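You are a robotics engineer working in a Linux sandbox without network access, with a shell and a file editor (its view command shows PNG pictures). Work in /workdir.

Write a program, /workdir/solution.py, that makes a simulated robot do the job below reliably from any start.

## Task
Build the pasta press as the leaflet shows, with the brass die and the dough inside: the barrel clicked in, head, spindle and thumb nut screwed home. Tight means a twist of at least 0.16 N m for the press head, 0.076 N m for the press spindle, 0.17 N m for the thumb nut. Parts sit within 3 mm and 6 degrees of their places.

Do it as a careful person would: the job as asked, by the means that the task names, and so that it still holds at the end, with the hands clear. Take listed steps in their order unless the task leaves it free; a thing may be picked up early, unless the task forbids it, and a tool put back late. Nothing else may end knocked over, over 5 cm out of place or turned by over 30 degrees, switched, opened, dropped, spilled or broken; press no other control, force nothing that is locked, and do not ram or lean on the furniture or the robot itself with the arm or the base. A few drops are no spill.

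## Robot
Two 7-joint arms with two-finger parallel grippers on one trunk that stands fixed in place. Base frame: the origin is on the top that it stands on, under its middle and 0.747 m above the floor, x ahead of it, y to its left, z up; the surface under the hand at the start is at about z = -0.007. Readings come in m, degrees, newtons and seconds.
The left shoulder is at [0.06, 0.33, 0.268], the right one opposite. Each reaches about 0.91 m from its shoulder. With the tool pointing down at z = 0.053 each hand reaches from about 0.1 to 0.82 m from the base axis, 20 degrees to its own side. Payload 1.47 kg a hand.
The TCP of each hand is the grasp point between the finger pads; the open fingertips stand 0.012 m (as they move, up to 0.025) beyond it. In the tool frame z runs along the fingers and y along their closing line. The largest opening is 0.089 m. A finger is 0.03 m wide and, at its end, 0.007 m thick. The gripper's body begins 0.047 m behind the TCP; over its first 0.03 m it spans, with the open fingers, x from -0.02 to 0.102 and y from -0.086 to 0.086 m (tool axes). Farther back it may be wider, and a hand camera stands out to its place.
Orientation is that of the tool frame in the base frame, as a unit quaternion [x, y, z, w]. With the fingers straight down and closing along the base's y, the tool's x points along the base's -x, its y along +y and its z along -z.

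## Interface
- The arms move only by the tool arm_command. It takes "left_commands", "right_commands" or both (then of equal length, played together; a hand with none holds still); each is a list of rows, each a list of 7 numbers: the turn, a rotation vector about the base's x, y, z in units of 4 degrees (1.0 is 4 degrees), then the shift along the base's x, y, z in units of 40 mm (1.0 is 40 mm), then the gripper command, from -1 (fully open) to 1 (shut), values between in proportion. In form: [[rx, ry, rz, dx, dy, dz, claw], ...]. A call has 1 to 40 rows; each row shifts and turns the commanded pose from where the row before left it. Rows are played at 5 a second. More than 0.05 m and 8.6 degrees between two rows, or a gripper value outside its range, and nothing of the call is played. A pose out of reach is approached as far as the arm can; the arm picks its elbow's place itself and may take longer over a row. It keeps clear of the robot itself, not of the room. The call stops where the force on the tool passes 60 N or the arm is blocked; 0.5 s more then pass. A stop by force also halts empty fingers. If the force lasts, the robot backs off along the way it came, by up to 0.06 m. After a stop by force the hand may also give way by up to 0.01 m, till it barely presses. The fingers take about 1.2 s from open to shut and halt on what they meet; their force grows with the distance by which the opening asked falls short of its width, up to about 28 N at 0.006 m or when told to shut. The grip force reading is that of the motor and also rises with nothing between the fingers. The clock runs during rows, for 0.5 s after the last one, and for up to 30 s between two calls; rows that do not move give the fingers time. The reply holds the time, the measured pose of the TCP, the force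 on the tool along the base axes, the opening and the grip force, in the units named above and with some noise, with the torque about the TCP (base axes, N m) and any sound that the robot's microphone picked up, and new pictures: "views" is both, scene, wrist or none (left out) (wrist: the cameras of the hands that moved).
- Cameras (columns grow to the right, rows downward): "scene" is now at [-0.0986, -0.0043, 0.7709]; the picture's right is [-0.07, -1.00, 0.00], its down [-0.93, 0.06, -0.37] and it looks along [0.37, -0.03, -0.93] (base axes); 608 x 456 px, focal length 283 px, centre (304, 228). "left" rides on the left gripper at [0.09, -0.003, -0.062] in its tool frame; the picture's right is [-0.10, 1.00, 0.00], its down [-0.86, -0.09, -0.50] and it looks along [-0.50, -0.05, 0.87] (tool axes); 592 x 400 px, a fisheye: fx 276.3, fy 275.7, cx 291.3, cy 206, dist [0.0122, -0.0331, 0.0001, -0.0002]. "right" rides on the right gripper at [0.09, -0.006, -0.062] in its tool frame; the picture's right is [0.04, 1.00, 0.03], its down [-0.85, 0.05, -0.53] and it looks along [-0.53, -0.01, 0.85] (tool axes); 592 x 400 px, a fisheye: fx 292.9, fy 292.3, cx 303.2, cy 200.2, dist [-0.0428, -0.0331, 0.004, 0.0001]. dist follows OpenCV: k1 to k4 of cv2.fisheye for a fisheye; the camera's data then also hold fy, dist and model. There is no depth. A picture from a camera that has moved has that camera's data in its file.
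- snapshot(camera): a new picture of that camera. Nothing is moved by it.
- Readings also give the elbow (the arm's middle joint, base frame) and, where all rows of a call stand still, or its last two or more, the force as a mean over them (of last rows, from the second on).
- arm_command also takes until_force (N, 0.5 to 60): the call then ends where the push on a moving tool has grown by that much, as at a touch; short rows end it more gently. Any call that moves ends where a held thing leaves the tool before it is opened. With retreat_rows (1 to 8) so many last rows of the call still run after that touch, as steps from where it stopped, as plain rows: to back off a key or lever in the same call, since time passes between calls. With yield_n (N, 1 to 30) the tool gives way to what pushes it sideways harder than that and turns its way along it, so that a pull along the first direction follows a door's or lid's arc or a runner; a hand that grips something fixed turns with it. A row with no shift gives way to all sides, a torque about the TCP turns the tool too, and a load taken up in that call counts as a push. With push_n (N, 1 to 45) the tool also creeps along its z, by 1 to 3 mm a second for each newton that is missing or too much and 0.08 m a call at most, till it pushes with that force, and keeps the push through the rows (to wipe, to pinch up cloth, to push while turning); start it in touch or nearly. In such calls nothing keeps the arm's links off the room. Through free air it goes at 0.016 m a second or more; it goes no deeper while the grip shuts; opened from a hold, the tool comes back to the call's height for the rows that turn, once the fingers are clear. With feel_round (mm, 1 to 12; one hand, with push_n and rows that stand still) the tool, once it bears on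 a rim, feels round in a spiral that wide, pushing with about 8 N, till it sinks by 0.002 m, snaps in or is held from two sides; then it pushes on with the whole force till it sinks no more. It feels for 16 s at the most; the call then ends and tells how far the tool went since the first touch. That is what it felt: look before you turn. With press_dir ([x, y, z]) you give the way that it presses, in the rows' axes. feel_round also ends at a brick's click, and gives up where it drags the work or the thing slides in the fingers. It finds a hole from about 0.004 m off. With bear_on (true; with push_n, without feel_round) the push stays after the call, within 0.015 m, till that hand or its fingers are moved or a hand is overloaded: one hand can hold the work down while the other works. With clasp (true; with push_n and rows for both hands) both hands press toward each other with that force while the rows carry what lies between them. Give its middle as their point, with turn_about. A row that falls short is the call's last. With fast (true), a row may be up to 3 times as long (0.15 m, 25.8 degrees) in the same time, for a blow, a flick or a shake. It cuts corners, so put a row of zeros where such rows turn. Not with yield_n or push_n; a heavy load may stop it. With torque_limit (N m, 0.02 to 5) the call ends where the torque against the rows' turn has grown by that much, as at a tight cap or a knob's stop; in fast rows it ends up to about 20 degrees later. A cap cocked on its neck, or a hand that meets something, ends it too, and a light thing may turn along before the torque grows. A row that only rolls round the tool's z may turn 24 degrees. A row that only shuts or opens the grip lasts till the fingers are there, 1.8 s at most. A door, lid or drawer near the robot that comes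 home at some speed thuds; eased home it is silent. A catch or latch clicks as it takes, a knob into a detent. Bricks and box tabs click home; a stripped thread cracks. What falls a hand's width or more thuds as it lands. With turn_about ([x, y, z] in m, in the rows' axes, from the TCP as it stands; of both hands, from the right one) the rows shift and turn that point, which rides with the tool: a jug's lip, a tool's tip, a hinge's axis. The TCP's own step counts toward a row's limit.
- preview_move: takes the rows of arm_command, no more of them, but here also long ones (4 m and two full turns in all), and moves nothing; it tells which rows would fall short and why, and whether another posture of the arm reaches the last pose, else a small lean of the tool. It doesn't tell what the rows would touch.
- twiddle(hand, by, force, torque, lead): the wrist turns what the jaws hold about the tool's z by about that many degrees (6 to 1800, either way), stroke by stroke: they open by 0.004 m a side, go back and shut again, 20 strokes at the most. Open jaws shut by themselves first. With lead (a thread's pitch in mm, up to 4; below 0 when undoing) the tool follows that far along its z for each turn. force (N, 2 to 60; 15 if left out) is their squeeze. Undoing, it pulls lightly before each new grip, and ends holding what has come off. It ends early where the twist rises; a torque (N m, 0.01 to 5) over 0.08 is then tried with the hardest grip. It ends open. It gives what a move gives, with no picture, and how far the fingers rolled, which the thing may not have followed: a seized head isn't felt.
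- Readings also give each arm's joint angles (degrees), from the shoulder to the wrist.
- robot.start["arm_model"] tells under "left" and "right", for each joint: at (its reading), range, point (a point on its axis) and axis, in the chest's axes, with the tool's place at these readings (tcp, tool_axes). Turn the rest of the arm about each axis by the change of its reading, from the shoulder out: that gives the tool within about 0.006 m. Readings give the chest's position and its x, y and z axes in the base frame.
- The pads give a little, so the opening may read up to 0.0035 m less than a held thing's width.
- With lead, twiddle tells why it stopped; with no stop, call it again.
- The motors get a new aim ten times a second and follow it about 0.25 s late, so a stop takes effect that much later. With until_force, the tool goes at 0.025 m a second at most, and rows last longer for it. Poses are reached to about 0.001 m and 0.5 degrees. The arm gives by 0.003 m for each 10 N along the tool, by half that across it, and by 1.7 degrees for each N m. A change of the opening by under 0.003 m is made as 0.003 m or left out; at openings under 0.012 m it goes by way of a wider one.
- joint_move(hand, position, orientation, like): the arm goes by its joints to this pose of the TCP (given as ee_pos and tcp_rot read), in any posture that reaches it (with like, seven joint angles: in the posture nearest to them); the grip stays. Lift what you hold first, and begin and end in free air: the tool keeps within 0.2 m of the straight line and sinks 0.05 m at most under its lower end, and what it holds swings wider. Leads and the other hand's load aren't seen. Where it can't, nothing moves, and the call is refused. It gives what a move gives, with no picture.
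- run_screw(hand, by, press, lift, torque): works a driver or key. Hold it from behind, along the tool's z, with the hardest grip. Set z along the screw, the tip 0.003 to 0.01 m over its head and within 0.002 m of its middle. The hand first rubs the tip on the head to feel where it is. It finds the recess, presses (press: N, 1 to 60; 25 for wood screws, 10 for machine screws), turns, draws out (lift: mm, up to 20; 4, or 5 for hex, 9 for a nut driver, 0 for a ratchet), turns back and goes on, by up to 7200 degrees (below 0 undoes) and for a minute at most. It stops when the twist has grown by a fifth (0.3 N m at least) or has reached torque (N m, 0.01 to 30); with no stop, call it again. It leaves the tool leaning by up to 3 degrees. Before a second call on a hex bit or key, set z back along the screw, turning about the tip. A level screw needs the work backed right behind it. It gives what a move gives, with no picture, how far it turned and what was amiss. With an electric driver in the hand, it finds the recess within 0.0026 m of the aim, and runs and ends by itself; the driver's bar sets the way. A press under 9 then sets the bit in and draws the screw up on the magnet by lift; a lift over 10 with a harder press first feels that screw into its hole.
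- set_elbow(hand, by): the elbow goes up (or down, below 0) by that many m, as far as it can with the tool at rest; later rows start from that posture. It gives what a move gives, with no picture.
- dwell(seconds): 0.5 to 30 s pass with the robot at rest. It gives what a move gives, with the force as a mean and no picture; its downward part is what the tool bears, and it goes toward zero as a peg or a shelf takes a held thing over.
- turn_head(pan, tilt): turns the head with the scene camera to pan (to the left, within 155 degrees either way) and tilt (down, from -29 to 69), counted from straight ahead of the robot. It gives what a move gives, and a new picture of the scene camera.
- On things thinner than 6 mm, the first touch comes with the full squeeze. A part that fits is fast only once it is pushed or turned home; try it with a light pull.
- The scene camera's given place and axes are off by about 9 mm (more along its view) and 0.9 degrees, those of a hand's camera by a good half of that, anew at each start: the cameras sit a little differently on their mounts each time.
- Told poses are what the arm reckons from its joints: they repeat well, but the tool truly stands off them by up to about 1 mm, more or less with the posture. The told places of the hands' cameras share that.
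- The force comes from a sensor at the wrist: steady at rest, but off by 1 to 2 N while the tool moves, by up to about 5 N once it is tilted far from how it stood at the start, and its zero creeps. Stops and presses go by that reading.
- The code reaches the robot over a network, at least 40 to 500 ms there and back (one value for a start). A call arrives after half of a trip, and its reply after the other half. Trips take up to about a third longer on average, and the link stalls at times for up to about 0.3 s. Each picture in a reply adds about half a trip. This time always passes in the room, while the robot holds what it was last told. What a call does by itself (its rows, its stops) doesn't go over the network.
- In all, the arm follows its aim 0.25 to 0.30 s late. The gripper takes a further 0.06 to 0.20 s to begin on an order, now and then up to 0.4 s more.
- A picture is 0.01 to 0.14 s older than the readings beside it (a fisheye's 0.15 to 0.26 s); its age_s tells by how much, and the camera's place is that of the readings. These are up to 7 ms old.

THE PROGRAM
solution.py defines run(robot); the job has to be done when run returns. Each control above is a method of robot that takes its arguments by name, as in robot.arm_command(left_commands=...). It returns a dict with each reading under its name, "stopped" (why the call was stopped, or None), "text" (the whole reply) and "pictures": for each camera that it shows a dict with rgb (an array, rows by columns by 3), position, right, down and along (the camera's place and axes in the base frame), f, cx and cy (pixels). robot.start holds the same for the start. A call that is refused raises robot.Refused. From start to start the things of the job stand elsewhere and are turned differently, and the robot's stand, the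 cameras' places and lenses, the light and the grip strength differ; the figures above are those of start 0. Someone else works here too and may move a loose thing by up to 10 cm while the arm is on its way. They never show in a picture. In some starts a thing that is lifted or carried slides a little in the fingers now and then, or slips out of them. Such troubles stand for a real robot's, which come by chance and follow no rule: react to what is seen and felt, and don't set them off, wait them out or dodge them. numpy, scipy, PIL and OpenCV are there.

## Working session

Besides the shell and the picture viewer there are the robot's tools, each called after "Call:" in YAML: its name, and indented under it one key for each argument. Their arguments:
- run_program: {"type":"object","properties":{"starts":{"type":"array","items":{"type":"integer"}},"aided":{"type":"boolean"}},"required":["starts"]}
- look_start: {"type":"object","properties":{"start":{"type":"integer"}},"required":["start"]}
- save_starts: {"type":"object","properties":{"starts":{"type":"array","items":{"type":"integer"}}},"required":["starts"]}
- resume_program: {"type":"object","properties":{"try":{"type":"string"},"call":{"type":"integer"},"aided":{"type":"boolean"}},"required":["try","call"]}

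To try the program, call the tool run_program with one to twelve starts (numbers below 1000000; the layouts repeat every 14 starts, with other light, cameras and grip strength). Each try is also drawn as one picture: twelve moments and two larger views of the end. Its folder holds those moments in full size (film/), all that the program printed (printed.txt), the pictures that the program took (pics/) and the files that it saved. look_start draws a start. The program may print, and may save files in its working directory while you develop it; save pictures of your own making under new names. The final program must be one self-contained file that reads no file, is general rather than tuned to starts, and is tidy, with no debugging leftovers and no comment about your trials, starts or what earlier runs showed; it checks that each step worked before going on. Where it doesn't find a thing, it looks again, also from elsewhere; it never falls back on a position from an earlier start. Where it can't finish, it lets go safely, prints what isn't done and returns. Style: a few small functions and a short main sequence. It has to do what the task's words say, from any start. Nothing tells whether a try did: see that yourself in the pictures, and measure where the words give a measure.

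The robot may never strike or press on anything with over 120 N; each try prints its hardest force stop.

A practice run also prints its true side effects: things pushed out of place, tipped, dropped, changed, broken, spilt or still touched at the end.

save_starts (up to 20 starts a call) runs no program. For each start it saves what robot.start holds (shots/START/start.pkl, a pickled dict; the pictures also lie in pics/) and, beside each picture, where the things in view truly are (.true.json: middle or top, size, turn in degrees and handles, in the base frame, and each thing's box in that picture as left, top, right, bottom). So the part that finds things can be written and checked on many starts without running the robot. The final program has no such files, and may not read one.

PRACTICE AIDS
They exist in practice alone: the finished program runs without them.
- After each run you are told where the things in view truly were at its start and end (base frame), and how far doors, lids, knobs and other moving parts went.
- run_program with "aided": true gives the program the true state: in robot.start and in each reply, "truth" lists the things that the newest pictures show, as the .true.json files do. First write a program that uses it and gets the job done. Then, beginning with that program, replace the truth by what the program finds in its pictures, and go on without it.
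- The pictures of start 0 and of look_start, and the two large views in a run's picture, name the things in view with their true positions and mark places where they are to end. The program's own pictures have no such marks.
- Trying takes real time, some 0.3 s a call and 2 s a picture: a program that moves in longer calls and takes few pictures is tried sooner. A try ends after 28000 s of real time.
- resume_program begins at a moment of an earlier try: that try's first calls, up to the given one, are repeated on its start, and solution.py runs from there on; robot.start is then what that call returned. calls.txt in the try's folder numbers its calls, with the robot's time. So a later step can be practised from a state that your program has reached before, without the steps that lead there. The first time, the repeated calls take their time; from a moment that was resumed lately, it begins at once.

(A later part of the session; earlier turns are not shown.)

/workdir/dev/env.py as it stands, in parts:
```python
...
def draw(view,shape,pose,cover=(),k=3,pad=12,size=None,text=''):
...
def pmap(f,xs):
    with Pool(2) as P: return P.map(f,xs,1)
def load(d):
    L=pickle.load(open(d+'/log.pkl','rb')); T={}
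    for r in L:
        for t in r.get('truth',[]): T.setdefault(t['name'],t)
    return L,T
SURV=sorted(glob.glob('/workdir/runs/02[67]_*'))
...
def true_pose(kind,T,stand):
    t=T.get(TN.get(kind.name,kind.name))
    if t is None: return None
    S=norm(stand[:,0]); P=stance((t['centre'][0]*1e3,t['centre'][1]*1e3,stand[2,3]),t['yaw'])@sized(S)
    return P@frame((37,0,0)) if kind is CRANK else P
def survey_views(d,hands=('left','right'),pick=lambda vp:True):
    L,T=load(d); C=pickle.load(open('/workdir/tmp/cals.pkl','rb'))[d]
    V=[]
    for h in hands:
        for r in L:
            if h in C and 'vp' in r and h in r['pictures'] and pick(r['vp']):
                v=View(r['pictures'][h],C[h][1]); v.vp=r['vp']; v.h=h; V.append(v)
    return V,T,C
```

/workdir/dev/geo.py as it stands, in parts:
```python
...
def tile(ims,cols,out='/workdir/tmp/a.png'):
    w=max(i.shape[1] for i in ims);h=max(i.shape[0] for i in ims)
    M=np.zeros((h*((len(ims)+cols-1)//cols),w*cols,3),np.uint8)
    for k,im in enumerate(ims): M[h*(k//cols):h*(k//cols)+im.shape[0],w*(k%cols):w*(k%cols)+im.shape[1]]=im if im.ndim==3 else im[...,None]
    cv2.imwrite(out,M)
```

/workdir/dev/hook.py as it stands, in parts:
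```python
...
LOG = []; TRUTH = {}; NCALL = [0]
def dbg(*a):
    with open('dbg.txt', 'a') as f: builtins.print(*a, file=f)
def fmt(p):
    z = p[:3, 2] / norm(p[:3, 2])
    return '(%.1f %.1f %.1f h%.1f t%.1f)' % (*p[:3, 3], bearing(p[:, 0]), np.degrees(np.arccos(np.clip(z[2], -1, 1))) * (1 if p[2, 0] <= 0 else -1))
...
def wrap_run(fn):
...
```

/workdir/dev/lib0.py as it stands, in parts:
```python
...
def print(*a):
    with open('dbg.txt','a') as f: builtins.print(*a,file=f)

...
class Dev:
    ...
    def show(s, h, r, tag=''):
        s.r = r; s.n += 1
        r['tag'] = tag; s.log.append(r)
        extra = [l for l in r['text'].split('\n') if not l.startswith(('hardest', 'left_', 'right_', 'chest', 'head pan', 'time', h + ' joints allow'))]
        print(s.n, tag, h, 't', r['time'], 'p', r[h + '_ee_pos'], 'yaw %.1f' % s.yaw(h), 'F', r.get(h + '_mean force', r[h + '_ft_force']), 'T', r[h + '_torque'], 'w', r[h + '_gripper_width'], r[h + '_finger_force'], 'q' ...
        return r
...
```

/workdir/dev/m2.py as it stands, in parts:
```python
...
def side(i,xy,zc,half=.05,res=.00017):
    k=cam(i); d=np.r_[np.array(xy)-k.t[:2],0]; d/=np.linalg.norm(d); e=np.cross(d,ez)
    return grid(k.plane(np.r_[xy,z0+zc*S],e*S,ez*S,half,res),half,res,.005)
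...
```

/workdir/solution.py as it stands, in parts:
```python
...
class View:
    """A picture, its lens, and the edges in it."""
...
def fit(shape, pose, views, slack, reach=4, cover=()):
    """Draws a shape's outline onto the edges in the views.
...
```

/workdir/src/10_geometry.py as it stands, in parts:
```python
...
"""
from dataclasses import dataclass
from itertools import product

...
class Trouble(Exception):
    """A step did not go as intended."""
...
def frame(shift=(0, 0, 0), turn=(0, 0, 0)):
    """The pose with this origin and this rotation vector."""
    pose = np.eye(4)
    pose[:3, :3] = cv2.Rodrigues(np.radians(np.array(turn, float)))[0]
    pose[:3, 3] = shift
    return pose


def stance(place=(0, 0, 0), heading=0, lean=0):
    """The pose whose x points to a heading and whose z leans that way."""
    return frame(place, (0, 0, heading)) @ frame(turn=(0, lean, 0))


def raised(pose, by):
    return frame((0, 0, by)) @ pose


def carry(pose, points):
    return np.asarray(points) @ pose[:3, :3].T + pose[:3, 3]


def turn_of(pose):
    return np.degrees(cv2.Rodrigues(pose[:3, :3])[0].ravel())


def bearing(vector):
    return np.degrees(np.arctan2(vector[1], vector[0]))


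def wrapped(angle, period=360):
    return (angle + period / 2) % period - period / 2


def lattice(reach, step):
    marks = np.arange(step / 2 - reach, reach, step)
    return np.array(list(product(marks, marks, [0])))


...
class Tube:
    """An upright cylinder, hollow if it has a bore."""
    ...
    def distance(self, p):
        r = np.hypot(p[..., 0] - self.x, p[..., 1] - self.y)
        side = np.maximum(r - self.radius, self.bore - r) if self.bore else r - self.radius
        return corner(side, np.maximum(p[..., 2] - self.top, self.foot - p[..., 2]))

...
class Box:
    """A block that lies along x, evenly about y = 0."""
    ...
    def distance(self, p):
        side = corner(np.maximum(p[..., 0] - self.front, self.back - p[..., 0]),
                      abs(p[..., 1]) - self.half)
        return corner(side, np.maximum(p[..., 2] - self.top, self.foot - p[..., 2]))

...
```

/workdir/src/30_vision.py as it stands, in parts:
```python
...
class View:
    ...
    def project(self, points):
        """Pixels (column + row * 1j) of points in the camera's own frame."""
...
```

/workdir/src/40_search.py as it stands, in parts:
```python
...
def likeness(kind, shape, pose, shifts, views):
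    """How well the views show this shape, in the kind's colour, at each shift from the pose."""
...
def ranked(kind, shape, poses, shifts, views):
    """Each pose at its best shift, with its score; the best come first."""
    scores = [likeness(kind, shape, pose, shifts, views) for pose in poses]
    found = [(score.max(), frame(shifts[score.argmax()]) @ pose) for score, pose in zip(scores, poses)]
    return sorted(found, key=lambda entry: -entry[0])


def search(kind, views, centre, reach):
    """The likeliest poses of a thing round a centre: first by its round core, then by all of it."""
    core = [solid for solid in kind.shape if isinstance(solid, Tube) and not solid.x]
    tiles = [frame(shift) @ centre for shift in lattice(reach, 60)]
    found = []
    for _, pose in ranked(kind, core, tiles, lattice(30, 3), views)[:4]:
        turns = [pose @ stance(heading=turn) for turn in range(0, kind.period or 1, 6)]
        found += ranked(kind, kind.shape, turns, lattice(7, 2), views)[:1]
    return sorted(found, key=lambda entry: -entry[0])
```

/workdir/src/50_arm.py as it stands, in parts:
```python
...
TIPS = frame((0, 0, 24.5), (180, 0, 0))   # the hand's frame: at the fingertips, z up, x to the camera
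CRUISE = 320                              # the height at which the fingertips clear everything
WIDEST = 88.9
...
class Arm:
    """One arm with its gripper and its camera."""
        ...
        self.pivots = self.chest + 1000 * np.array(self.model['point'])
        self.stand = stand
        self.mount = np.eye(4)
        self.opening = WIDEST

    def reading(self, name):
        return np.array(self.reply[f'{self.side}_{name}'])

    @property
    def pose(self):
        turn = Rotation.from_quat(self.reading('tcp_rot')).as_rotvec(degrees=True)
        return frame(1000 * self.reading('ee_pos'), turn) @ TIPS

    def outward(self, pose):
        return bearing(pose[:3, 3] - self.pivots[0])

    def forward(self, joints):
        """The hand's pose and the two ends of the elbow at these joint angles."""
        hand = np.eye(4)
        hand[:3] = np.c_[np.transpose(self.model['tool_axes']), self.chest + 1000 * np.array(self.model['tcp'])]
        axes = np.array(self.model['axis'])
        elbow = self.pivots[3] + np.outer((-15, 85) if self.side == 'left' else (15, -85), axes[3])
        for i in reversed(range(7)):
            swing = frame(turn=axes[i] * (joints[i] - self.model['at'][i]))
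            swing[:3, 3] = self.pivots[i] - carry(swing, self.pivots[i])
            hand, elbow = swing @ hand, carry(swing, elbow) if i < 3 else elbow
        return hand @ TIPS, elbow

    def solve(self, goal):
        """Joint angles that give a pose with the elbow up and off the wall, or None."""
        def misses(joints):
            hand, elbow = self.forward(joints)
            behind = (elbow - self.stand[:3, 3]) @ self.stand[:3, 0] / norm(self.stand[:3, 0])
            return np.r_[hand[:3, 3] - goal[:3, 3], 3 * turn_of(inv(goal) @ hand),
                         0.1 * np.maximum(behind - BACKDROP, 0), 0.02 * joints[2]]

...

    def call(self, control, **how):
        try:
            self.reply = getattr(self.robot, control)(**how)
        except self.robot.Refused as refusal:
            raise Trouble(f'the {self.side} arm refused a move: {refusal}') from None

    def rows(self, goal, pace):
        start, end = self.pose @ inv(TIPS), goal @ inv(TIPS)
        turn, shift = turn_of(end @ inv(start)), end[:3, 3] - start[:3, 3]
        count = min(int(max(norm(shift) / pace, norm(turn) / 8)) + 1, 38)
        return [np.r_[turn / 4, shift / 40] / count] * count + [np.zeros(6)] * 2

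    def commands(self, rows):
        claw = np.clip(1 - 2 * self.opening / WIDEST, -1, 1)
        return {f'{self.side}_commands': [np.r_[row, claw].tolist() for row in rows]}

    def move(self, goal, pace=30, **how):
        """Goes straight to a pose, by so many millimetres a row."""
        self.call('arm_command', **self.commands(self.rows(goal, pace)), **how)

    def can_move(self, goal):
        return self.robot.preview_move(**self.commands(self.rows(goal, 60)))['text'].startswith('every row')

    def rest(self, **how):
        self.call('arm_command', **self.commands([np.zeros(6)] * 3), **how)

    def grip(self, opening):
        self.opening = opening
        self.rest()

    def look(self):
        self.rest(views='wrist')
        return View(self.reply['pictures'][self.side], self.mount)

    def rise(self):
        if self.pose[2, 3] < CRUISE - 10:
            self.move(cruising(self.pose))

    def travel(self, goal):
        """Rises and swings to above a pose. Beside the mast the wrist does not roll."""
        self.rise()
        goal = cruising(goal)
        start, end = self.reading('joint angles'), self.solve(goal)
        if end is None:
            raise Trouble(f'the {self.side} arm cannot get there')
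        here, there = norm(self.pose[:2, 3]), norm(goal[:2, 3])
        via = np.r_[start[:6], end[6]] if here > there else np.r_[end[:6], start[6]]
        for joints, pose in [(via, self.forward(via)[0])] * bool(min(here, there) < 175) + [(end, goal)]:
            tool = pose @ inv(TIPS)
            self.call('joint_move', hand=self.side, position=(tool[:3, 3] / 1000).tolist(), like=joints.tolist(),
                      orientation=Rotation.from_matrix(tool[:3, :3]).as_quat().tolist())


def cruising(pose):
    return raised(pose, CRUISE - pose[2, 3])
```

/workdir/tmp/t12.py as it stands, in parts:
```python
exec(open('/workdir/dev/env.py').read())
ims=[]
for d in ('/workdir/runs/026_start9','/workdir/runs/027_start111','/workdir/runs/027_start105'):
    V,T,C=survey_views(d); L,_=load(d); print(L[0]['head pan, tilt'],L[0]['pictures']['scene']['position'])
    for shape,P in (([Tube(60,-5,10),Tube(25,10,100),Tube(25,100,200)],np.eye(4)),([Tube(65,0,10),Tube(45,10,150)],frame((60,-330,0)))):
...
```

View /workdir/tmp/a.png

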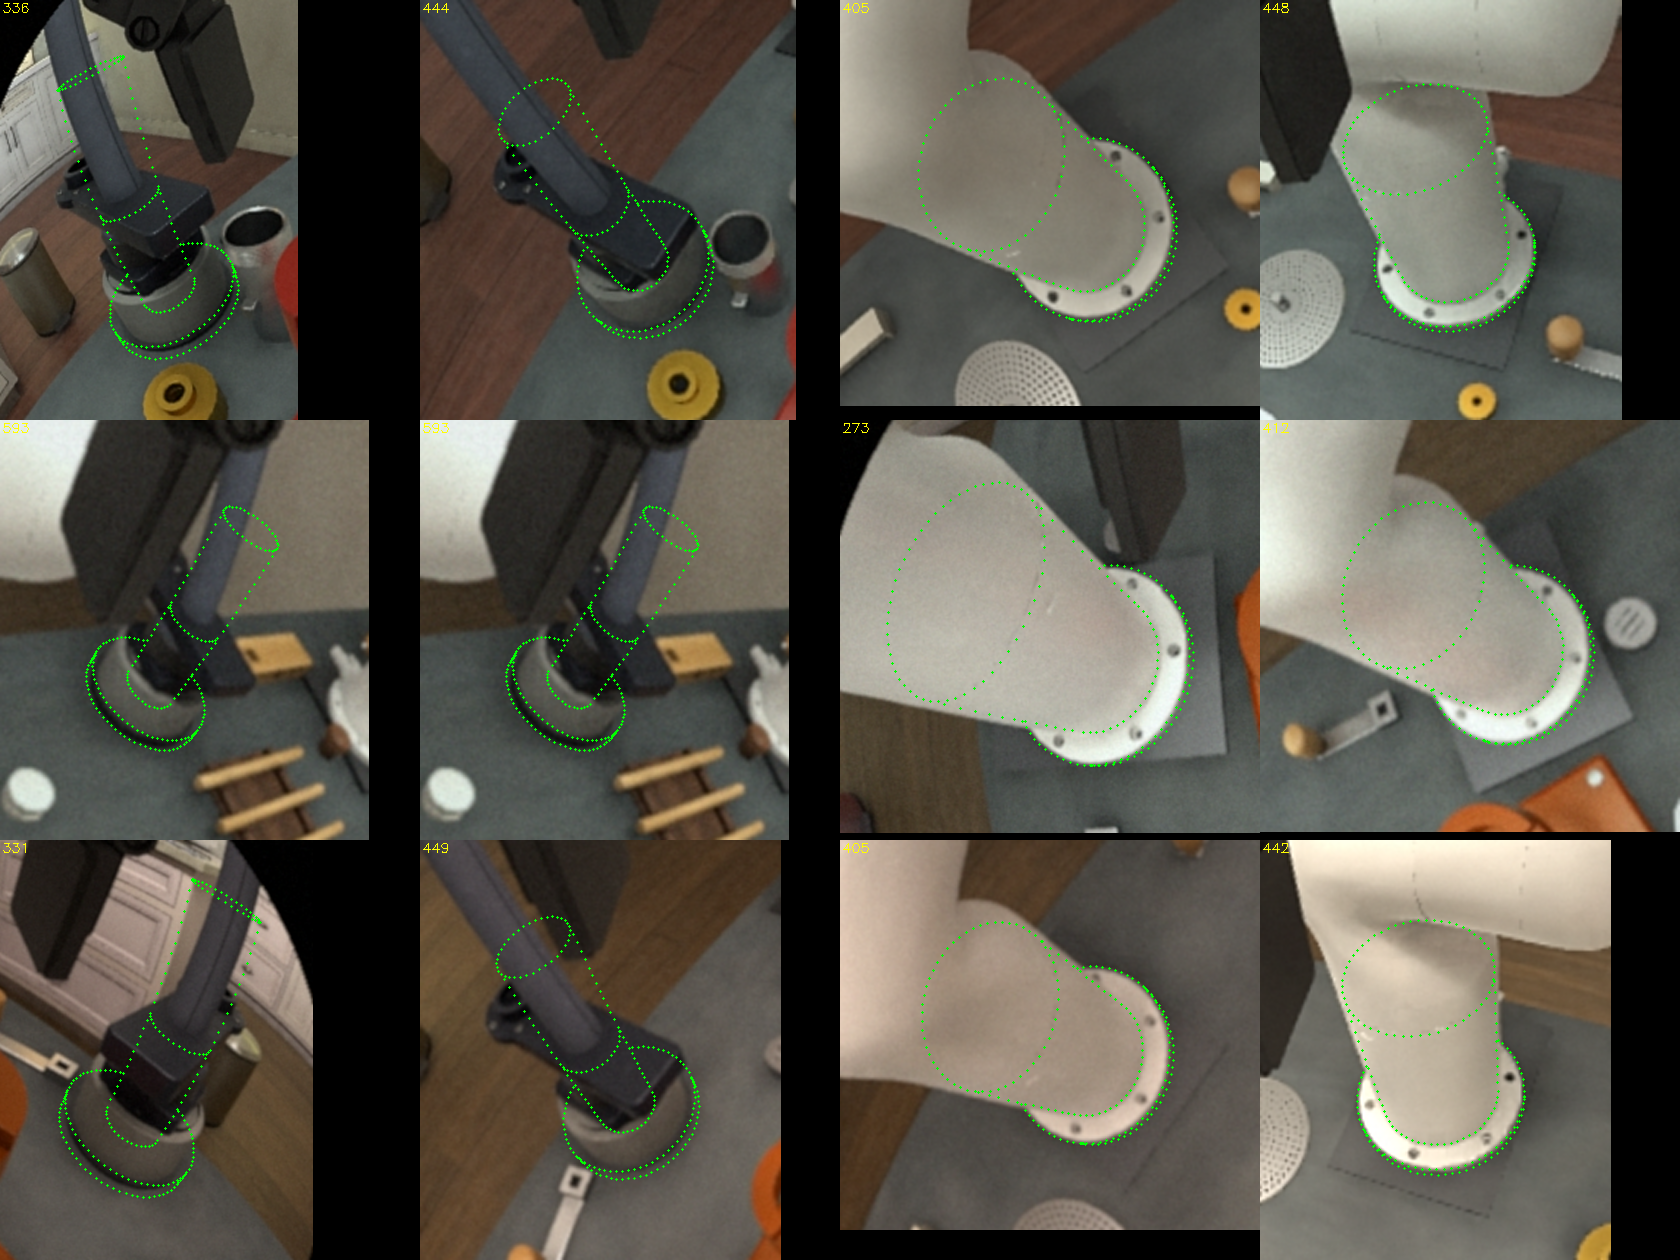

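```bash
cd /workdir
cat > src/20_models.py <<'EOF'
# ---------------------------------------------------------------- the press

@dataclass(eq=False)
class Kind:
    """A thing at its nominal size, as it stands upright on the bench."""
    name: str
    shape: list
    base: tuple = ()          # what it stands in
    red: tuple = (-1, 1)      # the range of red against green on its top
    yellow: tuple = (-1, 1)   # the range of green against blue there
    mottle: tuple = (0, 9)    # the range of the unevenness of the brightness there
    period: int = 0           # the turn after which it looks the same; 0 if it is round
    holds: tuple = ()         # for each place to take it: x, the fingertips' height, its width
    heights: tuple = ()       # its height in the press at first touch, when entered, and at home


RING = Tube(33.7, 100.1, 124.8, 22.85)
BOLTS = [Tube(4.9, 14.9, 15.1, 0, 20 + x, y) for x, y in product((-51.85, 51.85), repeat=2)]
CASTING = [Box(-44, 84, 64, 0, 10), Tube(13, 10, 120, 0, 58), Box(30, 50, 9, 102, 120)]
SQUARE = Box(-4.5, 4.5, 4.5, 79, 90)
RIM = 167     # the height of the barrel's mouth
THROW = 75    # from the crank's hub to its knob

STAND = Kind('stand', [RING, *BOLTS, *CASTING], red=(0.3, 1), period=360)
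BARREL = Kind('barrel', [Tube(21.5, 0, 85, 18.5), Box(21, 31, 4.5, 34, 46), Box(-31, -21, 4.5, 34, 46)],
              period=180, holds=[(0, 59, 43)], heights=(125, 83, 82))
DIE = Kind('brass die', [Tube(18, 0, 16)], yellow=(0.22, 1),
           holds=[(0, 8.5, 36)], heights=(RIM, 162, 86))
SPARE = Kind('steel die', DIE.shape, yellow=(-1, 0.06), mottle=(0.05, 9))
DOUGH = Kind('dough', [Tube(17, 0, 34)], yellow=(0.13, 0.35), mottle=(0, 0.04),
             holds=[(0, 16, 34)], heights=(RIM, 157, 102))
PISTON = Kind('piston', [Tube(18, 0, 20)], yellow=(-1, 0.06), mottle=(0, 0.02),
              holds=[(0, 11, 36)], heights=(RIM, 161, 136.5))
HEAD = Kind('head', [Tube(26, 0, 21, 7.4), Tube(13, 21, 28, 7.4)],
            holds=[(0, 2, 52)], heights=(RIM, 160, 153))
SPINDLE = Kind('spindle', [Tube(13, 63, 79), Tube(6.5, 6, 63), SQUARE, Tube(2.7, 90, 104)],
               base=[Box(-30, 30, 30, 0, 32)], period=90, holds=[(0, 56, 26)], heights=(177, 176, 151))
CRANK = Kind('crank', [Tube(12, 6, 45), Box(-86, -64, 11, 0, 10), Box(-64, 0, 8.5, 0, 6)], period=360,
             holds=[(-THROW, 3, 22), (-63, 3, 22), (-45, 2, 17), (-33, 2, 17)], heights=(255, 230, 230))
NUT = Kind('thumb nut', [Tube(12.5, 0, 15, 2.9)], holds=[(0, 4, 25)], heights=(255, 249, 240))
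PARTS = [BARREL, DIE, DOUGH, PISTON, HEAD, SPINDLE, CRANK, NUT]


EOF
python3 - <<'EOF'
p='/workdir/src/40_search.py'; s=open(p).read()
s=s.replace("ranked(kind, kind.shape, turns,","ranked(kind, [*kind.shape, *kind.base], turns,")
open(p,'w').write(s)
p='/workdir/src/50_arm.py'; s=open(p).read()
s=s.replace("""            raise Trouble(f'the {self.side} arm refused a move: {refusal}') from None
""","""            raise Trouble(f'the {self.side} arm refused a move: {refusal}') from None
        if 'left the tool' in self.reply['text']:
            raise Trouble('it slipped out of the fingers')
""")
s=s.replace("""        self.call('arm_command', **self.commands(self.rows(goal, pace)), **how)
""","""        self.call('arm_command', **self.commands(self.rows(goal, pace)), **how)
        if not how and norm(self.pose[:3, 3] - goal[:3, 3]) > 8:
            raise Trouble(f'the {self.side} arm fell short')
""")
s=s.replace("""    def call(self,""","""    def reaches(self, goal):
        return self.solve(goal) is not None and self.solve(cruising(goal)) is not None

    def call(self,""")
open(p,'w').write(s)
EOF
cat > src/60_bench.py <<'EOF'
# ---------------------------------------------------------------- the bench

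MAST = [Tube(58, -10, 40), Box(-80, 55, 28, 40, 108), Box(-110, 18, 20, 108, 800)]
ARM_FOOT = [Box(-70, 70, 70, -15, 0), Tube(63, 0, 10), Tube(48, 10, 330)]
SURE = 0.3    # the likeness from which a thing counts as seen


def hand_points(opening):
    """Points on the skin of a hand."""
    half = opening / 2
    shape = [Box(-15, 15, half + 8, 0, 12), Box(-15, 15, half + 15, 12, 50), Box(-18, 18, half + 48, 55, 110),
             Box(-37, 37, 53, 72, 170), Box(-57, 78, 22, 104, 144), Box(78, 112, 20, 86, 124), Tube(50, 170, 300)]
    points = np.mgrid[-60:120:7, -98:99:7, 0:300:7].reshape(3, -1).T
    return points[abs(distance(shape, points) + 1) < 3.6]


def find_stand(robot):
    """The rough pose of the stand; the head looks round if the first pictures don't show it."""
    views = [View(picture) for picture in robot.start['pictures'].values()]
    for pan in (None, 0, 50, -50):
        if pan is not None:
            views.append(View(robot.turn_head(pan=pan, tilt=60)['pictures']['scene']))
        rough = search(STAND, views, frame((450, 0, -5)), 750)[0][1]
        score, pose = max((search(STAND, [view], rough, 90)[0] for view in views), key=lambda entry: entry[0])
        if score > 0.13:
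            return pose
    raise Trouble('the stand was not found')


class Bench:
    """The arms that reach the stand, and where the things are, in the stand's own frame."""

    def __init__(self, robot):
        stand = find_stand(robot)
        self.arms = sorted((Arm(robot, side, stand) for side in ('left', 'right')), key=lambda arm: arm.span(stand))
        self.places, self.built, self.active = {}, {}, self.arms[1]
        self.arms = [arm for arm in self.arms if arm is self.arms[0] or arm.span(stand) < 550]
        views = [self.calibrate(arm) for arm in self.arms]
        self.spot(views[-1])

    def use(self, arm):
        if arm is not self.active:
            self.active.travel(stance(self.active.pivots[0] + (280, 0, 0)))
            self.active = arm

    def approach(self, options):
        """Takes the first of these arms and poses that works, and brings that hand above it."""
        for arm, goal in islice(((arm, goal) for arm, goal in options if arm.reaches(goal)), 12):
            self.use(arm)
            if arm.travel(goal) and arm.can_move(goal):
                return arm, goal
        raise Trouble('no hand gets there')

    def tour(self, arm, stops):
        """Pictures from those of these stops that the arm reaches: y, z, heading and lean."""
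        views = []
        for y, z, heading, lean in stops:
            spot = arm.stand @ frame((0, y, 0))
            with suppress(Trouble):
                _, goal = self.approach([(arm, stance((*spot[:2, 3], z), arm.outward(spot) + heading, lean))])
                arm.move(goal)
                views.append(arm.look())
        return views

    def calibrate(self, arm):
        """Measures the stand, its size, and how the arm's camera sits. Gives the pictures."""
        def adjust(shape, cover, reach, rise):
            arm.stand, mount, quality = fit(shape, arm.stand, views, (10, 10, rise, 0, 0, 5, 0.05, *[5] * 3, *[0.5] * 3),
                                            reach, cover)
            arm.mount = arm.mount @ mount
            for view in views:
                view.pose = view.pose @ mount
            return quality

        views = self.tour(arm, [(0, CRUISE, heading, 0) for heading in (-135, -45, 45, 135)])
        arm.stand = search(STAND, views, arm.stand, 90)[0][1]
        adjust(STAND.shape, (), 12, 10)
        views += self.tour(arm, [(0, 185, *attitude) for attitude in ((150, 0), (90, -25), (0, 15), (-90, -25), (-150, 0))])
        adjust(STAND.shape, (), 12, 10)
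        if adjust([RING, *BOLTS], CASTING, 5, 10) < 0.6:
            raise Trouble('the stand could not be measured')
        arm.grip(0)
        spots = [arm.stand @ stance(heading=turn) @ frame((28, 0, RING.top)) for turn in (45, -45, 135, -135)]
        _, goal = self.approach((arm, stance(spot[:3, 3], arm.outward(spot))) for spot in spots)
        arm.move(raised(goal, 10))
        arm.move(raised(goal, -8), 1, until_force=3)
        arm.stand = raised(arm.stand, arm.above(goal))
        arm.rise()
        adjust([RING, *BOLTS], CASTING, 5, 0)
        return views

    def spot(self, views):
        """Notes where the loose parts stand. Gives those that the views show."""
        stand, seen = self.active.stand, {}
        sightings = [(score, kind, inv(stand) @ pose) for kind in PARTS + [SPARE] if kind not in self.built
                     for score, pose in search(kind, views, stand, 390) if score > SURE]
        for _, kind, place in sorted(sightings, key=lambda entry: (entry[1] is SPARE, -entry[0])):
            if kind not in seen and all(norm(place[:2, 3] - other[:2, 3]) > 28 for other in seen.values()):
                seen[kind] = place
        self.places.update(seen)
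        return seen

    def seek(self, kind):
        """Looks for a part anew, from more and more places."""
        views = []
        self.active.grip(WIDEST)
        for y in (0, 190, -190):
            views += self.tour(self.active, [(y, CRUISE, heading, 0) for heading in range(-150, 151, 60)])
            if kind in self.spot(views):
                return
        raise Trouble('it was not found')

    def obstacles(self, arm, kind, behind):
        """The poses and shapes of all that a hand must miss, with the leaflet so far behind the ring."""
        found = [(stance(heading=arm.reply['head pan, tilt'][0]), MAST),
                 (arm.stand @ stance((behind, 0, 0), lean=30), [Box(0, 200, 900, 0, 300)])]
        found += [(frame((*each.pivots[0][:2], 0)), ARM_FOOT) for each in self.arms]
        if kind:
            found += [(arm.stand, STAND.shape)]
            found += [(arm.stand @ place, other.base) for other, place in self.places.items() if other.base]
            found += [(arm.stand @ place, other.shape) for other, place in (self.places | self.built).items()
                      if other is not kind]
        return found

    def seats(self, arm, kind):
        """The poses that a part may have when it has entered the press."""
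        seat = arm.stand @ frame((0, 0, kind.heights[1]))
        if kind is CRANK:
            return [seat @ stance(heading=bearing(self.built[SPINDLE][:, 0]) + turn) @ frame((THROW, 0, 0))
                    for turn in range(0, 360, 90)]
        return [seat @ stance(heading=turn) for turn in ((-90, 90) if kind is BARREL else range(0, 360, 30))]

    def grasps(self, kind):
        """The arms and poses by which a part can be both taken and put in, the best first."""
        options = []
        for arm, (rank, (x, z, width)) in product(self.arms, enumerate(kind.holds)):
            part = arm.stand @ self.places[kind]
            obstacles = self.obstacles(arm, kind, max(self.places[kind][0, 3] + 50, 120))
            skin = hand_points(width * arm.scale + PLAY)
            turns = (0, 10, -10, 180, 170, 190) if kind is CRANK else range(0, 360, 15)
            for turn, lean in product(turns, range(-24, 33, 8)):
                goal = stance(carry(part, (x, 0, z)), bearing(part[:, 0]) + turn, lean)
                goal = raised(goal, max(0, 3 + abs(lean) / 4.5 - z) * bool(lean))
                options.append((strain(arm, goal, skin, obstacles) + abs(lean) / 4 + 2 * rank
                                + (kind is CRANK) * abs(wrapped(turn, 180)) / 5, arm, goal))
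        for cost, arm, goal in sorted(options, key=lambda entry: entry[0]):
            held = inv(arm.stand @ self.places[kind]) @ goal
            if cost < np.inf and arm.reaches(goal) and any(arm.reaches(seat @ held) for seat in self.seats(arm, kind)):
                yield arm, goal


def strain(arm, goal, skin, obstacles):
    """How awkward a pose of the hand is; infinite if the hand would touch something."""
    gap = min(distance(shape, carry(inv(pose) @ goal, skin)).min() for pose, shape in obstacles)
    twist = abs(wrapped(bearing(goal[:, 0]) - arm.outward(goal)))
    return 60 / gap + twist / 120 + arm.span(goal) / 50 if gap > 2 else np.inf


EOF
cat > src/70_steps.py <<'EOF'
# ---------------------------------------------------------------- the steps

PLAY = 14     # by how much the fingers open wider than the part


def sight(arm, kind, pose, reach):
    """The pose of a part on the bench, from a close look at where it is thought to be."""
    views, shape = [arm.look()], [*kind.shape, *kind.base]
    pose, _, _ = fit(shape, pose, views, (reach, reach, 0, 0, 0, 5 * bool(kind.period)), reach)
    if likeness(kind, shape, pose, np.zeros((1, 3)), views)[0] < 0.2:
        raise Trouble('it is not where it was')
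    return pose


def fetch(bench, kind):
    """Picks a part up. Gives the arm and the part's pose in its hand."""
    arm, goal = bench.approach(bench.grasps(kind))
    part = arm.stand @ bench.places[kind]
    held = inv(goal) @ part
    width = arm.scale * min(kind.holds, key=lambda hold: abs(hold[0] - inv(held)[0, 3]))[2]
    arm.grip(width + PLAY)
    arm.move(raised(goal, 130 - goal[2, 3]))
    for height in (arm.scale * max(solid.top for solid in kind.shape) + part[2, 3] + 10, goal[2, 3]):
        part = sight(arm, kind, part, 8)
        goal = part @ inv(held)
        arm.move(raised(goal, arm.above(goal)))
        arm.move(raised(goal, height - goal[2, 3]), 5, until_force=4)
        if arm.reply['stopped']:
            raise Trouble('the hand met something on its way down')
    held = inv(arm.pose) @ sight(arm, kind, part, 4)
    arm.grip(width - 8 if kind is DOUGH else 0)
    if kind is not DOUGH and abs(arm.width - width) > 4:
        raise Trouble('the fingers did not take it')
    arm.look()
    if kind is CRANK:
        held = stance(heading=-wrapped(bearing(held[:, 0]), 180)) @ held
    held[1, 3] = 0
    bench.places[kind] = inv(arm.stand) @ arm.pose @ held
    arm.move(raised(arm.pose, 35), 8)
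    arm.rise()
    return arm, held


def regard(arm, kind, held):
    """The pose of the part in the hand, which may have slid in the fingers."""
    view = arm.look()
    REC(kind, arm, held)
    return held


def enter(bench, arm, kind, held):
    """Lowers a held part into the press, feeling for the opening if it meets a rim."""
    depth = arm.scale * (kind.heights[0] - kind.heights[1])
    for _ in range(3):
        held = regard(arm, kind, held)
        skin, obstacles = hand_points(arm.width), bench.obstacles(arm, None, 120)
        goals = sorted((seat @ inv(held) for seat in bench.seats(arm, kind)),
                       key=lambda goal: strain(arm, goal, skin, obstacles))
        _, goal = bench.approach((arm, goal) for goal in goals)
        arm.move(raised(goal, depth + 20))
        held = regard(arm, kind, held)
        arm.move(raised(goal, depth + 4), 5)
        arm.move(raised(goal, -1), 2, until_force=3)
        if arm.above(goal) > 2:
            arm.rest(push_n=5, feel_round=4, press_dir=[0, 0, -1])
        regard(arm, kind, held)
        if arm.above(goal) < 2:
            return inv(arm.stand) @ goal @ held
        arm.rise()
    raise Trouble('it did not go in')


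def let_go(arm):
    arm.grip(arm.width + PLAY)
    arm.move(raised(arm.pose, 45), 15)


def tamp(bench, arm, x, z, force):
    """Presses down with the shut fingers to a height. Gives by how much they stop short."""
    spot = arm.stand @ frame((x, 0, z))
    arm.grip(0)
    _, goal = bench.approach([(arm, stance(spot[:3, 3], arm.outward(spot)))])
    arm.move(raised(goal, 40))
    arm.move(raised(goal, 30))
    arm.move(goal, 1.5, until_force=force)
    return arm.above(goal)


def click(bench, arm, kind):
    arm.move(raised(arm.pose, -16), 0.8, until_force=38)
    if 'snap' not in arm.reply['text']:
        let_go(arm)
        tamp(bench, arm, 20, RIM - 16, 44)
        if 'snap' not in arm.reply['text']:
            raise Trouble('it did not click in')
    else:
        let_go(arm)


def drop_in(bench, arm, kind):
    let_go(arm)
    arm.look()
    if tamp(bench, arm, 0, RIM - (12 if kind is PISTON else 4), 4 if kind is DOUGH else 16) > (10 if kind is PISTON else 2):
        raise Trouble('it sticks in the mouth of the barrel')


def screw(bench, arm, kind, torque, lead):
    arm.grip(arm.width + PLAY)
    spot = arm.stand @ frame((0, 0, kind.heights[1] + kind.holds[0][1]))
    arm.move(stance(spot[:3, 3], bearing(arm.pose[:, 0])), 5)
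    arm.move(stance(spot[:3, 3], bearing(arm.pose[:, 0])), 5)
    arm.look()
    for _ in range(8):
        arm.call('twiddle', hand=arm.side, by=1800, torque=torque, lead=min(4, lead * arm.scale))
        if 'stopped:' in arm.reply['text']:
            break
    tight = 'rose to the torque' in arm.reply['text']
    arm.look()
    arm.move(raised(arm.pose, 45), 15)
    view = arm.look()
    if not tight:
        raise Trouble('it did not screw home')


def lay_on(bench, arm, kind):
    let_go(arm)


def sight_square(bench, arm):
    views = bench.tour(arm, [(0, 285, heading, 0) for heading in (-60, 0, 60)])
    turns = [arm.stand @ stance((0, 0, SPINDLE.heights[2]), turn) for turn in range(0, 90, 2)]
    bench.built[SPINDLE] = inv(arm.stand) @ ranked(SPINDLE, SPINDLE.shape, turns, lattice(2, 0.5), views)[0][1]


STEPS = [(BARREL, click), (DIE, drop_in), (DOUGH, drop_in), (PISTON, drop_in),
         (HEAD, partial(screw, torque=0.3, lead=2)), (SPINDLE, partial(screw, torque=0.14, lead=6)),
         (CRANK, lay_on), (NUT, partial(screw, torque=0.3, lead=1.1))]


def install(bench, kind, fasten):
    for attempt in range(3):
        try:
            if attempt or kind not in bench.places:
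                bench.seek(kind)
            arm, held = fetch(bench, kind)
            break
        except Trouble as trouble:
            print(kind.name, trouble)
            bench.active.rise()
    else:
        raise Trouble('not fetched')
    seat = enter(bench, arm, kind, held)
    fasten(bench, arm, kind)
    bench.built[kind] = raised(seat, kind.heights[2] - kind.heights[1])
    arm.rise()
    arm.look()
    if kind is SPINDLE:
        sight_square(bench, arm)


def run(robot):
    bench = Bench(robot)
    for kind, fasten in STEPS:
        install(bench, kind, fasten)
EOF
python3 - <<'EOF'
p='/workdir/src/50_arm.py'; s=open(p).read()
s=s.replace('''    def outward(self, pose):
''','''    @property
    def width(self):
        return 1000 * self.reading('gripper_width')

    @property
    def scale(self):
        return norm(self.stand[:, 0])

    def above(self, pose):
        return self.pose[2, 3] - pose[2, 3]

    def span(self, pose):
        return norm(pose[:2, 3] - self.pivots[0][:2])

    def outward(self, pose):
''')
s=s.replace("@ self.stand[:3, 0] / norm(self.stand[:3, 0])","@ self.stand[:3, 0] / self.scale")
s=s.replace('''        try:
            self.reply = getattr(self.robot, control)(**how)
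        except self.robot.Refused as refusal:
            raise Trouble(f'the {self.side} arm refused a move: {refusal}') from None
''','''        self.reply = getattr(self.robot, control)(**how)
''')
a=s.index("    def travel("); b=s.index("def cruising")
s=s[:a]+'''    def swing(self, goal, joints):
        tool = goal @ inv(TIPS)
        self.call('joint_move', hand=self.side, position=(tool[:3, 3] / 1000).tolist(), like=joints.tolist(),
                  orientation=Rotation.from_matrix(tool[:3, :3]).as_quat().tolist())

    def travel(self, goal):
        """Rises and swings to above a pose, not rolling the wrist beside the mast. Tells if it got there."""
        self.rise()
        goal = cruising(goal)
        start, end = self.reading('joint angles'), self.solve(goal)
        here, there = norm(self.pose[:2, 3]), norm(goal[:2, 3])
        if end is not None:
            via = np.r_[start[:6], end[6]] if here > there else np.r_[end[:6], start[6]]
            with suppress(self.robot.Refused):
                if min(here, there) < 175:
                    self.swing(self.forward(via)[0], via)
                self.swing(goal, end)
        return np.allclose(self.pose[:3, 3], goal[:3, 3], atol=8) and norm(turn_of(inv(goal) @ self.pose)) < 4


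'''+s[b:]
open(p,'w').write(s)
p='/workdir/src/10_geometry.py'; s=open(p).read()
s=s.replace("from dataclasses import dataclass\nfrom itertools import product","from contextlib import suppress\nfrom dataclasses import dataclass\nfrom functools import partial\nfrom itertools import islice, product")
open(p,'w').write(s)
EOF
cat > dev/tail.py <<'EOF'
TN={'barrel':'press barrel','dough':'pasta dough','piston':'press piston','head':'press head','spindle':'press spindle','crank':'press crank'}
def tru(kind):
    t = {x['name']: x for x in LOG[-1].get('truth', [])}.get(TN.get(kind.name, kind.name))
    return t and 'TRUE %d %d z%d..%d yaw %d tilt %d' % (*np.round(np.array(t['centre'][:2]) * 1e3), *np.round(np.array(t['foot_top_z']) * 1e3), t['yaw'], t['tilt'])
def REC(kind, arm, held):
    LOG[-1].update(kind=kind.name, held=held.copy(), hand=arm.pose, mount=arm.mount, stand=arm.stand)
    dbg('   held', kind.name, fmt(arm.pose @ held), tru(kind))
def _wrap(name, after=None, before=None, owner=None):
    fn = getattr(owner, name) if owner else globals()[name]
    def g(*a, **k):
        if before: before(*a, **k)
        try: r = fn(*a, **k)
        except Trouble as e:
            if not getattr(e, 'told', 0): dbg('   TROUBLE in', name, e, CUR and tru(CUR[-1])); e.told = 1
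            raise
        if after: after(r, *a, **k)
        return r
    setattr(owner, name, g) if owner else globals().__setitem__(name, g)
CUR = []
_wrap('install', before=lambda b, k, *a: (CUR.append(k), dbg('STEP', k.name, 'call', NCALL[0])), after=lambda r, b, k, *a: dbg('DONE', k.name, fmt(b.active.stand @ b.built[k]), tru(k)))
_wrap('look', owner=Arm, after=lambda r, arm: LOG[-1].update(hand=arm.pose, mount=arm.mount, stand=arm.stand, cur=CUR and CUR[-1].name))
_wrap('sight', after=lambda r, arm, k, p, *a: (LOG[-1].update(guess=p, seen=r), dbg('   sight', k.name, fmt(r), tru(k))))
_wrap('calibrate', owner=Bench, after=lambda r, b, arm: dbg('CAL', arm.side, fmt(arm.stand), 'S %.3f' % arm.scale))
_wrap('spot', owner=Bench, after=lambda r, b, v: dbg('SPOT', *['%s %d %d;' % (k.name, *(b.active.stand @ p)[:2, 3]) for k, p in r.items()]))
for _n in ('fetch', 'enter'): _wrap(_n)
run = wrap_run(run)
EOF
cat > build.sh <<'EOF'
cd /workdir; cat src/[0-9]*.py dev/hook.py dev/tail.py > solution.py
EOF
cat > tmp/t13.py <<'EOF'
exec(open('/workdir/dev/env.py').read())
class R: pass
def one(d):
    L,T=load(d); C=pickle.load(open('/workdir/tmp/cals.pkl','rb'))[d]
    r=R(); r.start=L[0]; b=Bench.__new__(Bench); b.arms=[Arm(r,h,C[h][0]) for h in C]; st=b.arms[0].stand
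    b.places={k:inv(st)@true_pose(k,T,st) for k in PARTS+[SPARE]}; b.built={}; row=[]; t=time.time()
    for k in PARTS:
        o=next(b.grasps(k),None)
        if o is None: row.append('      NONE       ')
        else:
            arm,g=o; sk=hand_points(k.holds[0][2]*arm.scale+PLAY)
            gap=min(distance(s,carry(inv(p)@g,sk)).min() for p,s in b.obstacles(arm,k,max(b.places[k][0,3]+50,120)))
            row.append('%s%3d %4d %3d g%2d'%(arm.side[0],arm.span(g),wrapped(bearing(g[:,0])-arm.outward(g)),round(-np.degrees(np.arcsin(g[2,0]))),gap)+(' x%d'%(inv(arm.stand@b.places[k])@g)[0,3] if k is CRANK else ''))
        b.built[k]=raised(inv(st)@b.seats(b.arms[0],k)[-1],k.heights[2]-k.heights[1])
    return '%2d '%(int(d.split('start')[1])%14)+'|'.join(row)+' %ds'%(time.time()-t)
for t in pmap(one,SURV[1:]): print(t)
EOF
export OMP_NUM_THREADS=1; time python3 tmp/t13.py
```

```text
 6 r148   20  16 g57|r206 -100  32 g19|r249   19   0 g34|r232    6   0 g39|r163  -71  32 g 9|r236    5   0 g24|r206   18   8 g80 x-75|r319   -3   0 g21 7s
 9 l304   79   0 g15|l137   28  24 g34|l277   19   0 g15|l226   69   8 g34|r259 -100   8 g13|r257    0   0 g24|r191   15  16 g26 x-75|r123  -18  24 g29 13s
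 2 l314  115   0 g30|l131   -1  24 g30|l278  -25   0 g31|l190   -8  16 g62|r183  -40  16 g22|r260    1   0 g24|l435   -7   0 g23 x-74|r 94  -43  32 g 2 14s
 3 l285  124   0 g38|l120  -16  24 g14|l325 -156   0 g41|l170  -13  16 g58|r181   51  16 g23|r270    0   0 g24|r165 -160 -16 g22 x-75|r176  154 -16 g35 16s
 4 l321   68   0 g19|l313  131   0 g17|l342 -138   0 g39|l161    0  16 g52|r190   65  16 g34|r239   14   0 g24|r135 -150 -24 g21 x-62|r196 -156  -8 g38 13s
 7 l309  128   0 g18|l139   41  24 g34|l284 -148   0 g42|l176    2  16 g61|r186   49  16 g28|r267    5   0 g23|l440   20   0 g22 x-45|r180  -21  16 g22 16s
11 l395   69   0 g20|l126  -14  24 g25|l272  153   0 g16|l216 -150  -8 g47|      NONE       |r222  -12   0 g23|r233 -165   0 g30 x-75|r305  144   0 g35 11s
12 l453  -45   0 g48|l397  -54   0 g62|l261 -141   0 g15|l289 -103   0 g33|l518  -62   0 g24|l510    6   0 g23|l548   12   0 g62 x-75|l449   28   0 g12 4s
13 r188   37   8 g50|r282   37   0 g57|r266  132   0 g37|r173  -10  16 g42|r217  -67   8 g46|r257   -2   0 g24|r115    4  24 g34 x-75|r293   -4   0 g101 6s
 0 r426   -6   0 g17|l146   -3  24 g33|l297 -145   0 g37|l301  -16   0 g28|r205   41   8 g14|r272   -6   0 g24|l489    0   0 g14 x-74|r131  -36  24 g25 14s
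 8 l286   15   0 g27|l146  -40  24 g36|l393 -142   0 g38|l128    8  24 g28|r172  -34  16 g22|r307   -6   0 g24|r238 -161   0 g17 x-63|r181  155 -16 g28 15s
 1 l344   10   0 g22|l419   67   0 g43|l236  -47   0 g40|l380   17   0 g30|l582    0   0 g62|l555    3   0 g24|l619   20   0 g30 x-75|l480  -12   0 g18 4s
 5 l324    1   0 g19|l454  -52   0 g60|l170  -40  16 g40|l282    1   0 g65|l552 -118   0 g21|l548    0   0 g24|l561   87   0 g69 x-75|l635   -2   0 g35 5s
10 l365 -151   0 g35|l497  -35   0 g50|l295  -30   0 g55|l407   40   0 g46|l567  -19   0 g25|l579    2   0 g24|l667   42  -8 g34 x-75|l634   56   0 g40 5s
real	1m16.896s
user	2m29.598s
sys	0m0.542s
```

```bash
cd /workdir && cat > tmp/t14.py <<'EOF'
exec(open('/workdir/dev/env.py').read())
class R: pass
ims=[]
for d,k in (('/workdir/runs/027_start109',HEAD),('/workdir/runs/027_start100',NUT)):
    L,T=load(d); V,_,C=survey_views(d)
    r=R(); r.start=L[0]; b=Bench.__new__(Bench); b.arms=[Arm(r,h,C[h][0]) for h in C]; st=b.arms[0].stand
    b.places={q:inv(st)@true_pose(q,T,st) for q in PARTS+[SPARE]}; b.built={}
    for q in PARTS[:PARTS.index(k)]: b.built[q]=raised(inv(st)@b.seats(b.arms[0],q)[-1],q.heights[2]-q.heights[1])
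    arm=b.arms[1]; part=arm.stand@b.places[k]; ob=b.obstacles(arm,k,120); O=[]
    for z,w in ((k.holds[0][1:],(13,52),(22,26)) if k is HEAD else (k.holds[0][1:],)):
        sk=hand_points(w*arm.scale+PLAY)
        for hd,lean in product(range(0,360,10),range(-24,41,8)):
            g=stance(carry(part,(0,0,z)),hd,lean); g=raised(g,max(0,3+abs(lean)/4.5-z)*bool(lean))
            D=[distance(s,carry(inv(p)@g,sk)) for p,s in ob]; i=np.argmin([x.min() for x in D])
            O.append((round(D[i].min(),1),z,hd,lean,i,sk[D[i].argmin()],g))
    O.sort(key=lambda e:-e[0]); n=0
    for o in O:
        rr=[a.reaches(o[-1]) for a in b.arms]
        if any(rr): print(*o[:-1],rr); n+=1
        if n>9: break
    c=[]
    for v in V:
        l=carry(inv(v.pose),part[:3,3]); px=v.project(l)
        if 100<px.real<500 and 40<px.imag<270: c.append((norm(l),v))
    c.sort(key=lambda e:e[0])
    for dist,v in (c[0],c[len(c)//2],c[-1]): ims.append(draw(v,k.shape,part,pad=70,size=420,text='%d'%dist))
tile(ims,3)
EOF
python3 tmp/t14.py
```

```text
4.5 22 260 40 4 [17 28  0] [True, False]
3.3 22 210 8 4 [-39  35  77] [True, True]
2.8 22 200 8 0 [ 80 -21  84] [True, True]
0.9 22 100 40 13 [108   7  84] [False, True]
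-0.5 13 200 8 4 [-53  14 105] [True, True]
-0.5 13 210 8 4 [-53  14 105] [True, True]
-0.6 22 250 40 0 [-11 -70  56] [True, False]
-0.8 22 250 32 0 [-11 -70  70] [True, False]
-0.9 22 230 16 0 [ 17 -70  91] [True, True]
-1.0 22 210 16 0 [ 38 -49  98] [True, True]
3.1 4 0 40 3 [  3 -28   0] [True, True]
3.0 4 0 32 3 [  3 -28   0] [True, True]
2.2 4 10 40 3 [3 7 0] [True, True]
1.8 4 10 32 3 [3 7 0] [True, True]
1.5 4 0 24 3 [ -4 -28   0] [True, False]
1.5 4 10 24 3 [ -4 -14   0] [True, False]
1.5 4 60 40 3 [3 7 0] [True, True]
1.5 4 80 40 3 [3 7 0] [True, True]
1.5 4 350 40 3 [  3 -28   0] [False, True]
1.0 4 20 24 3 [3 7 0] [True, False]
```

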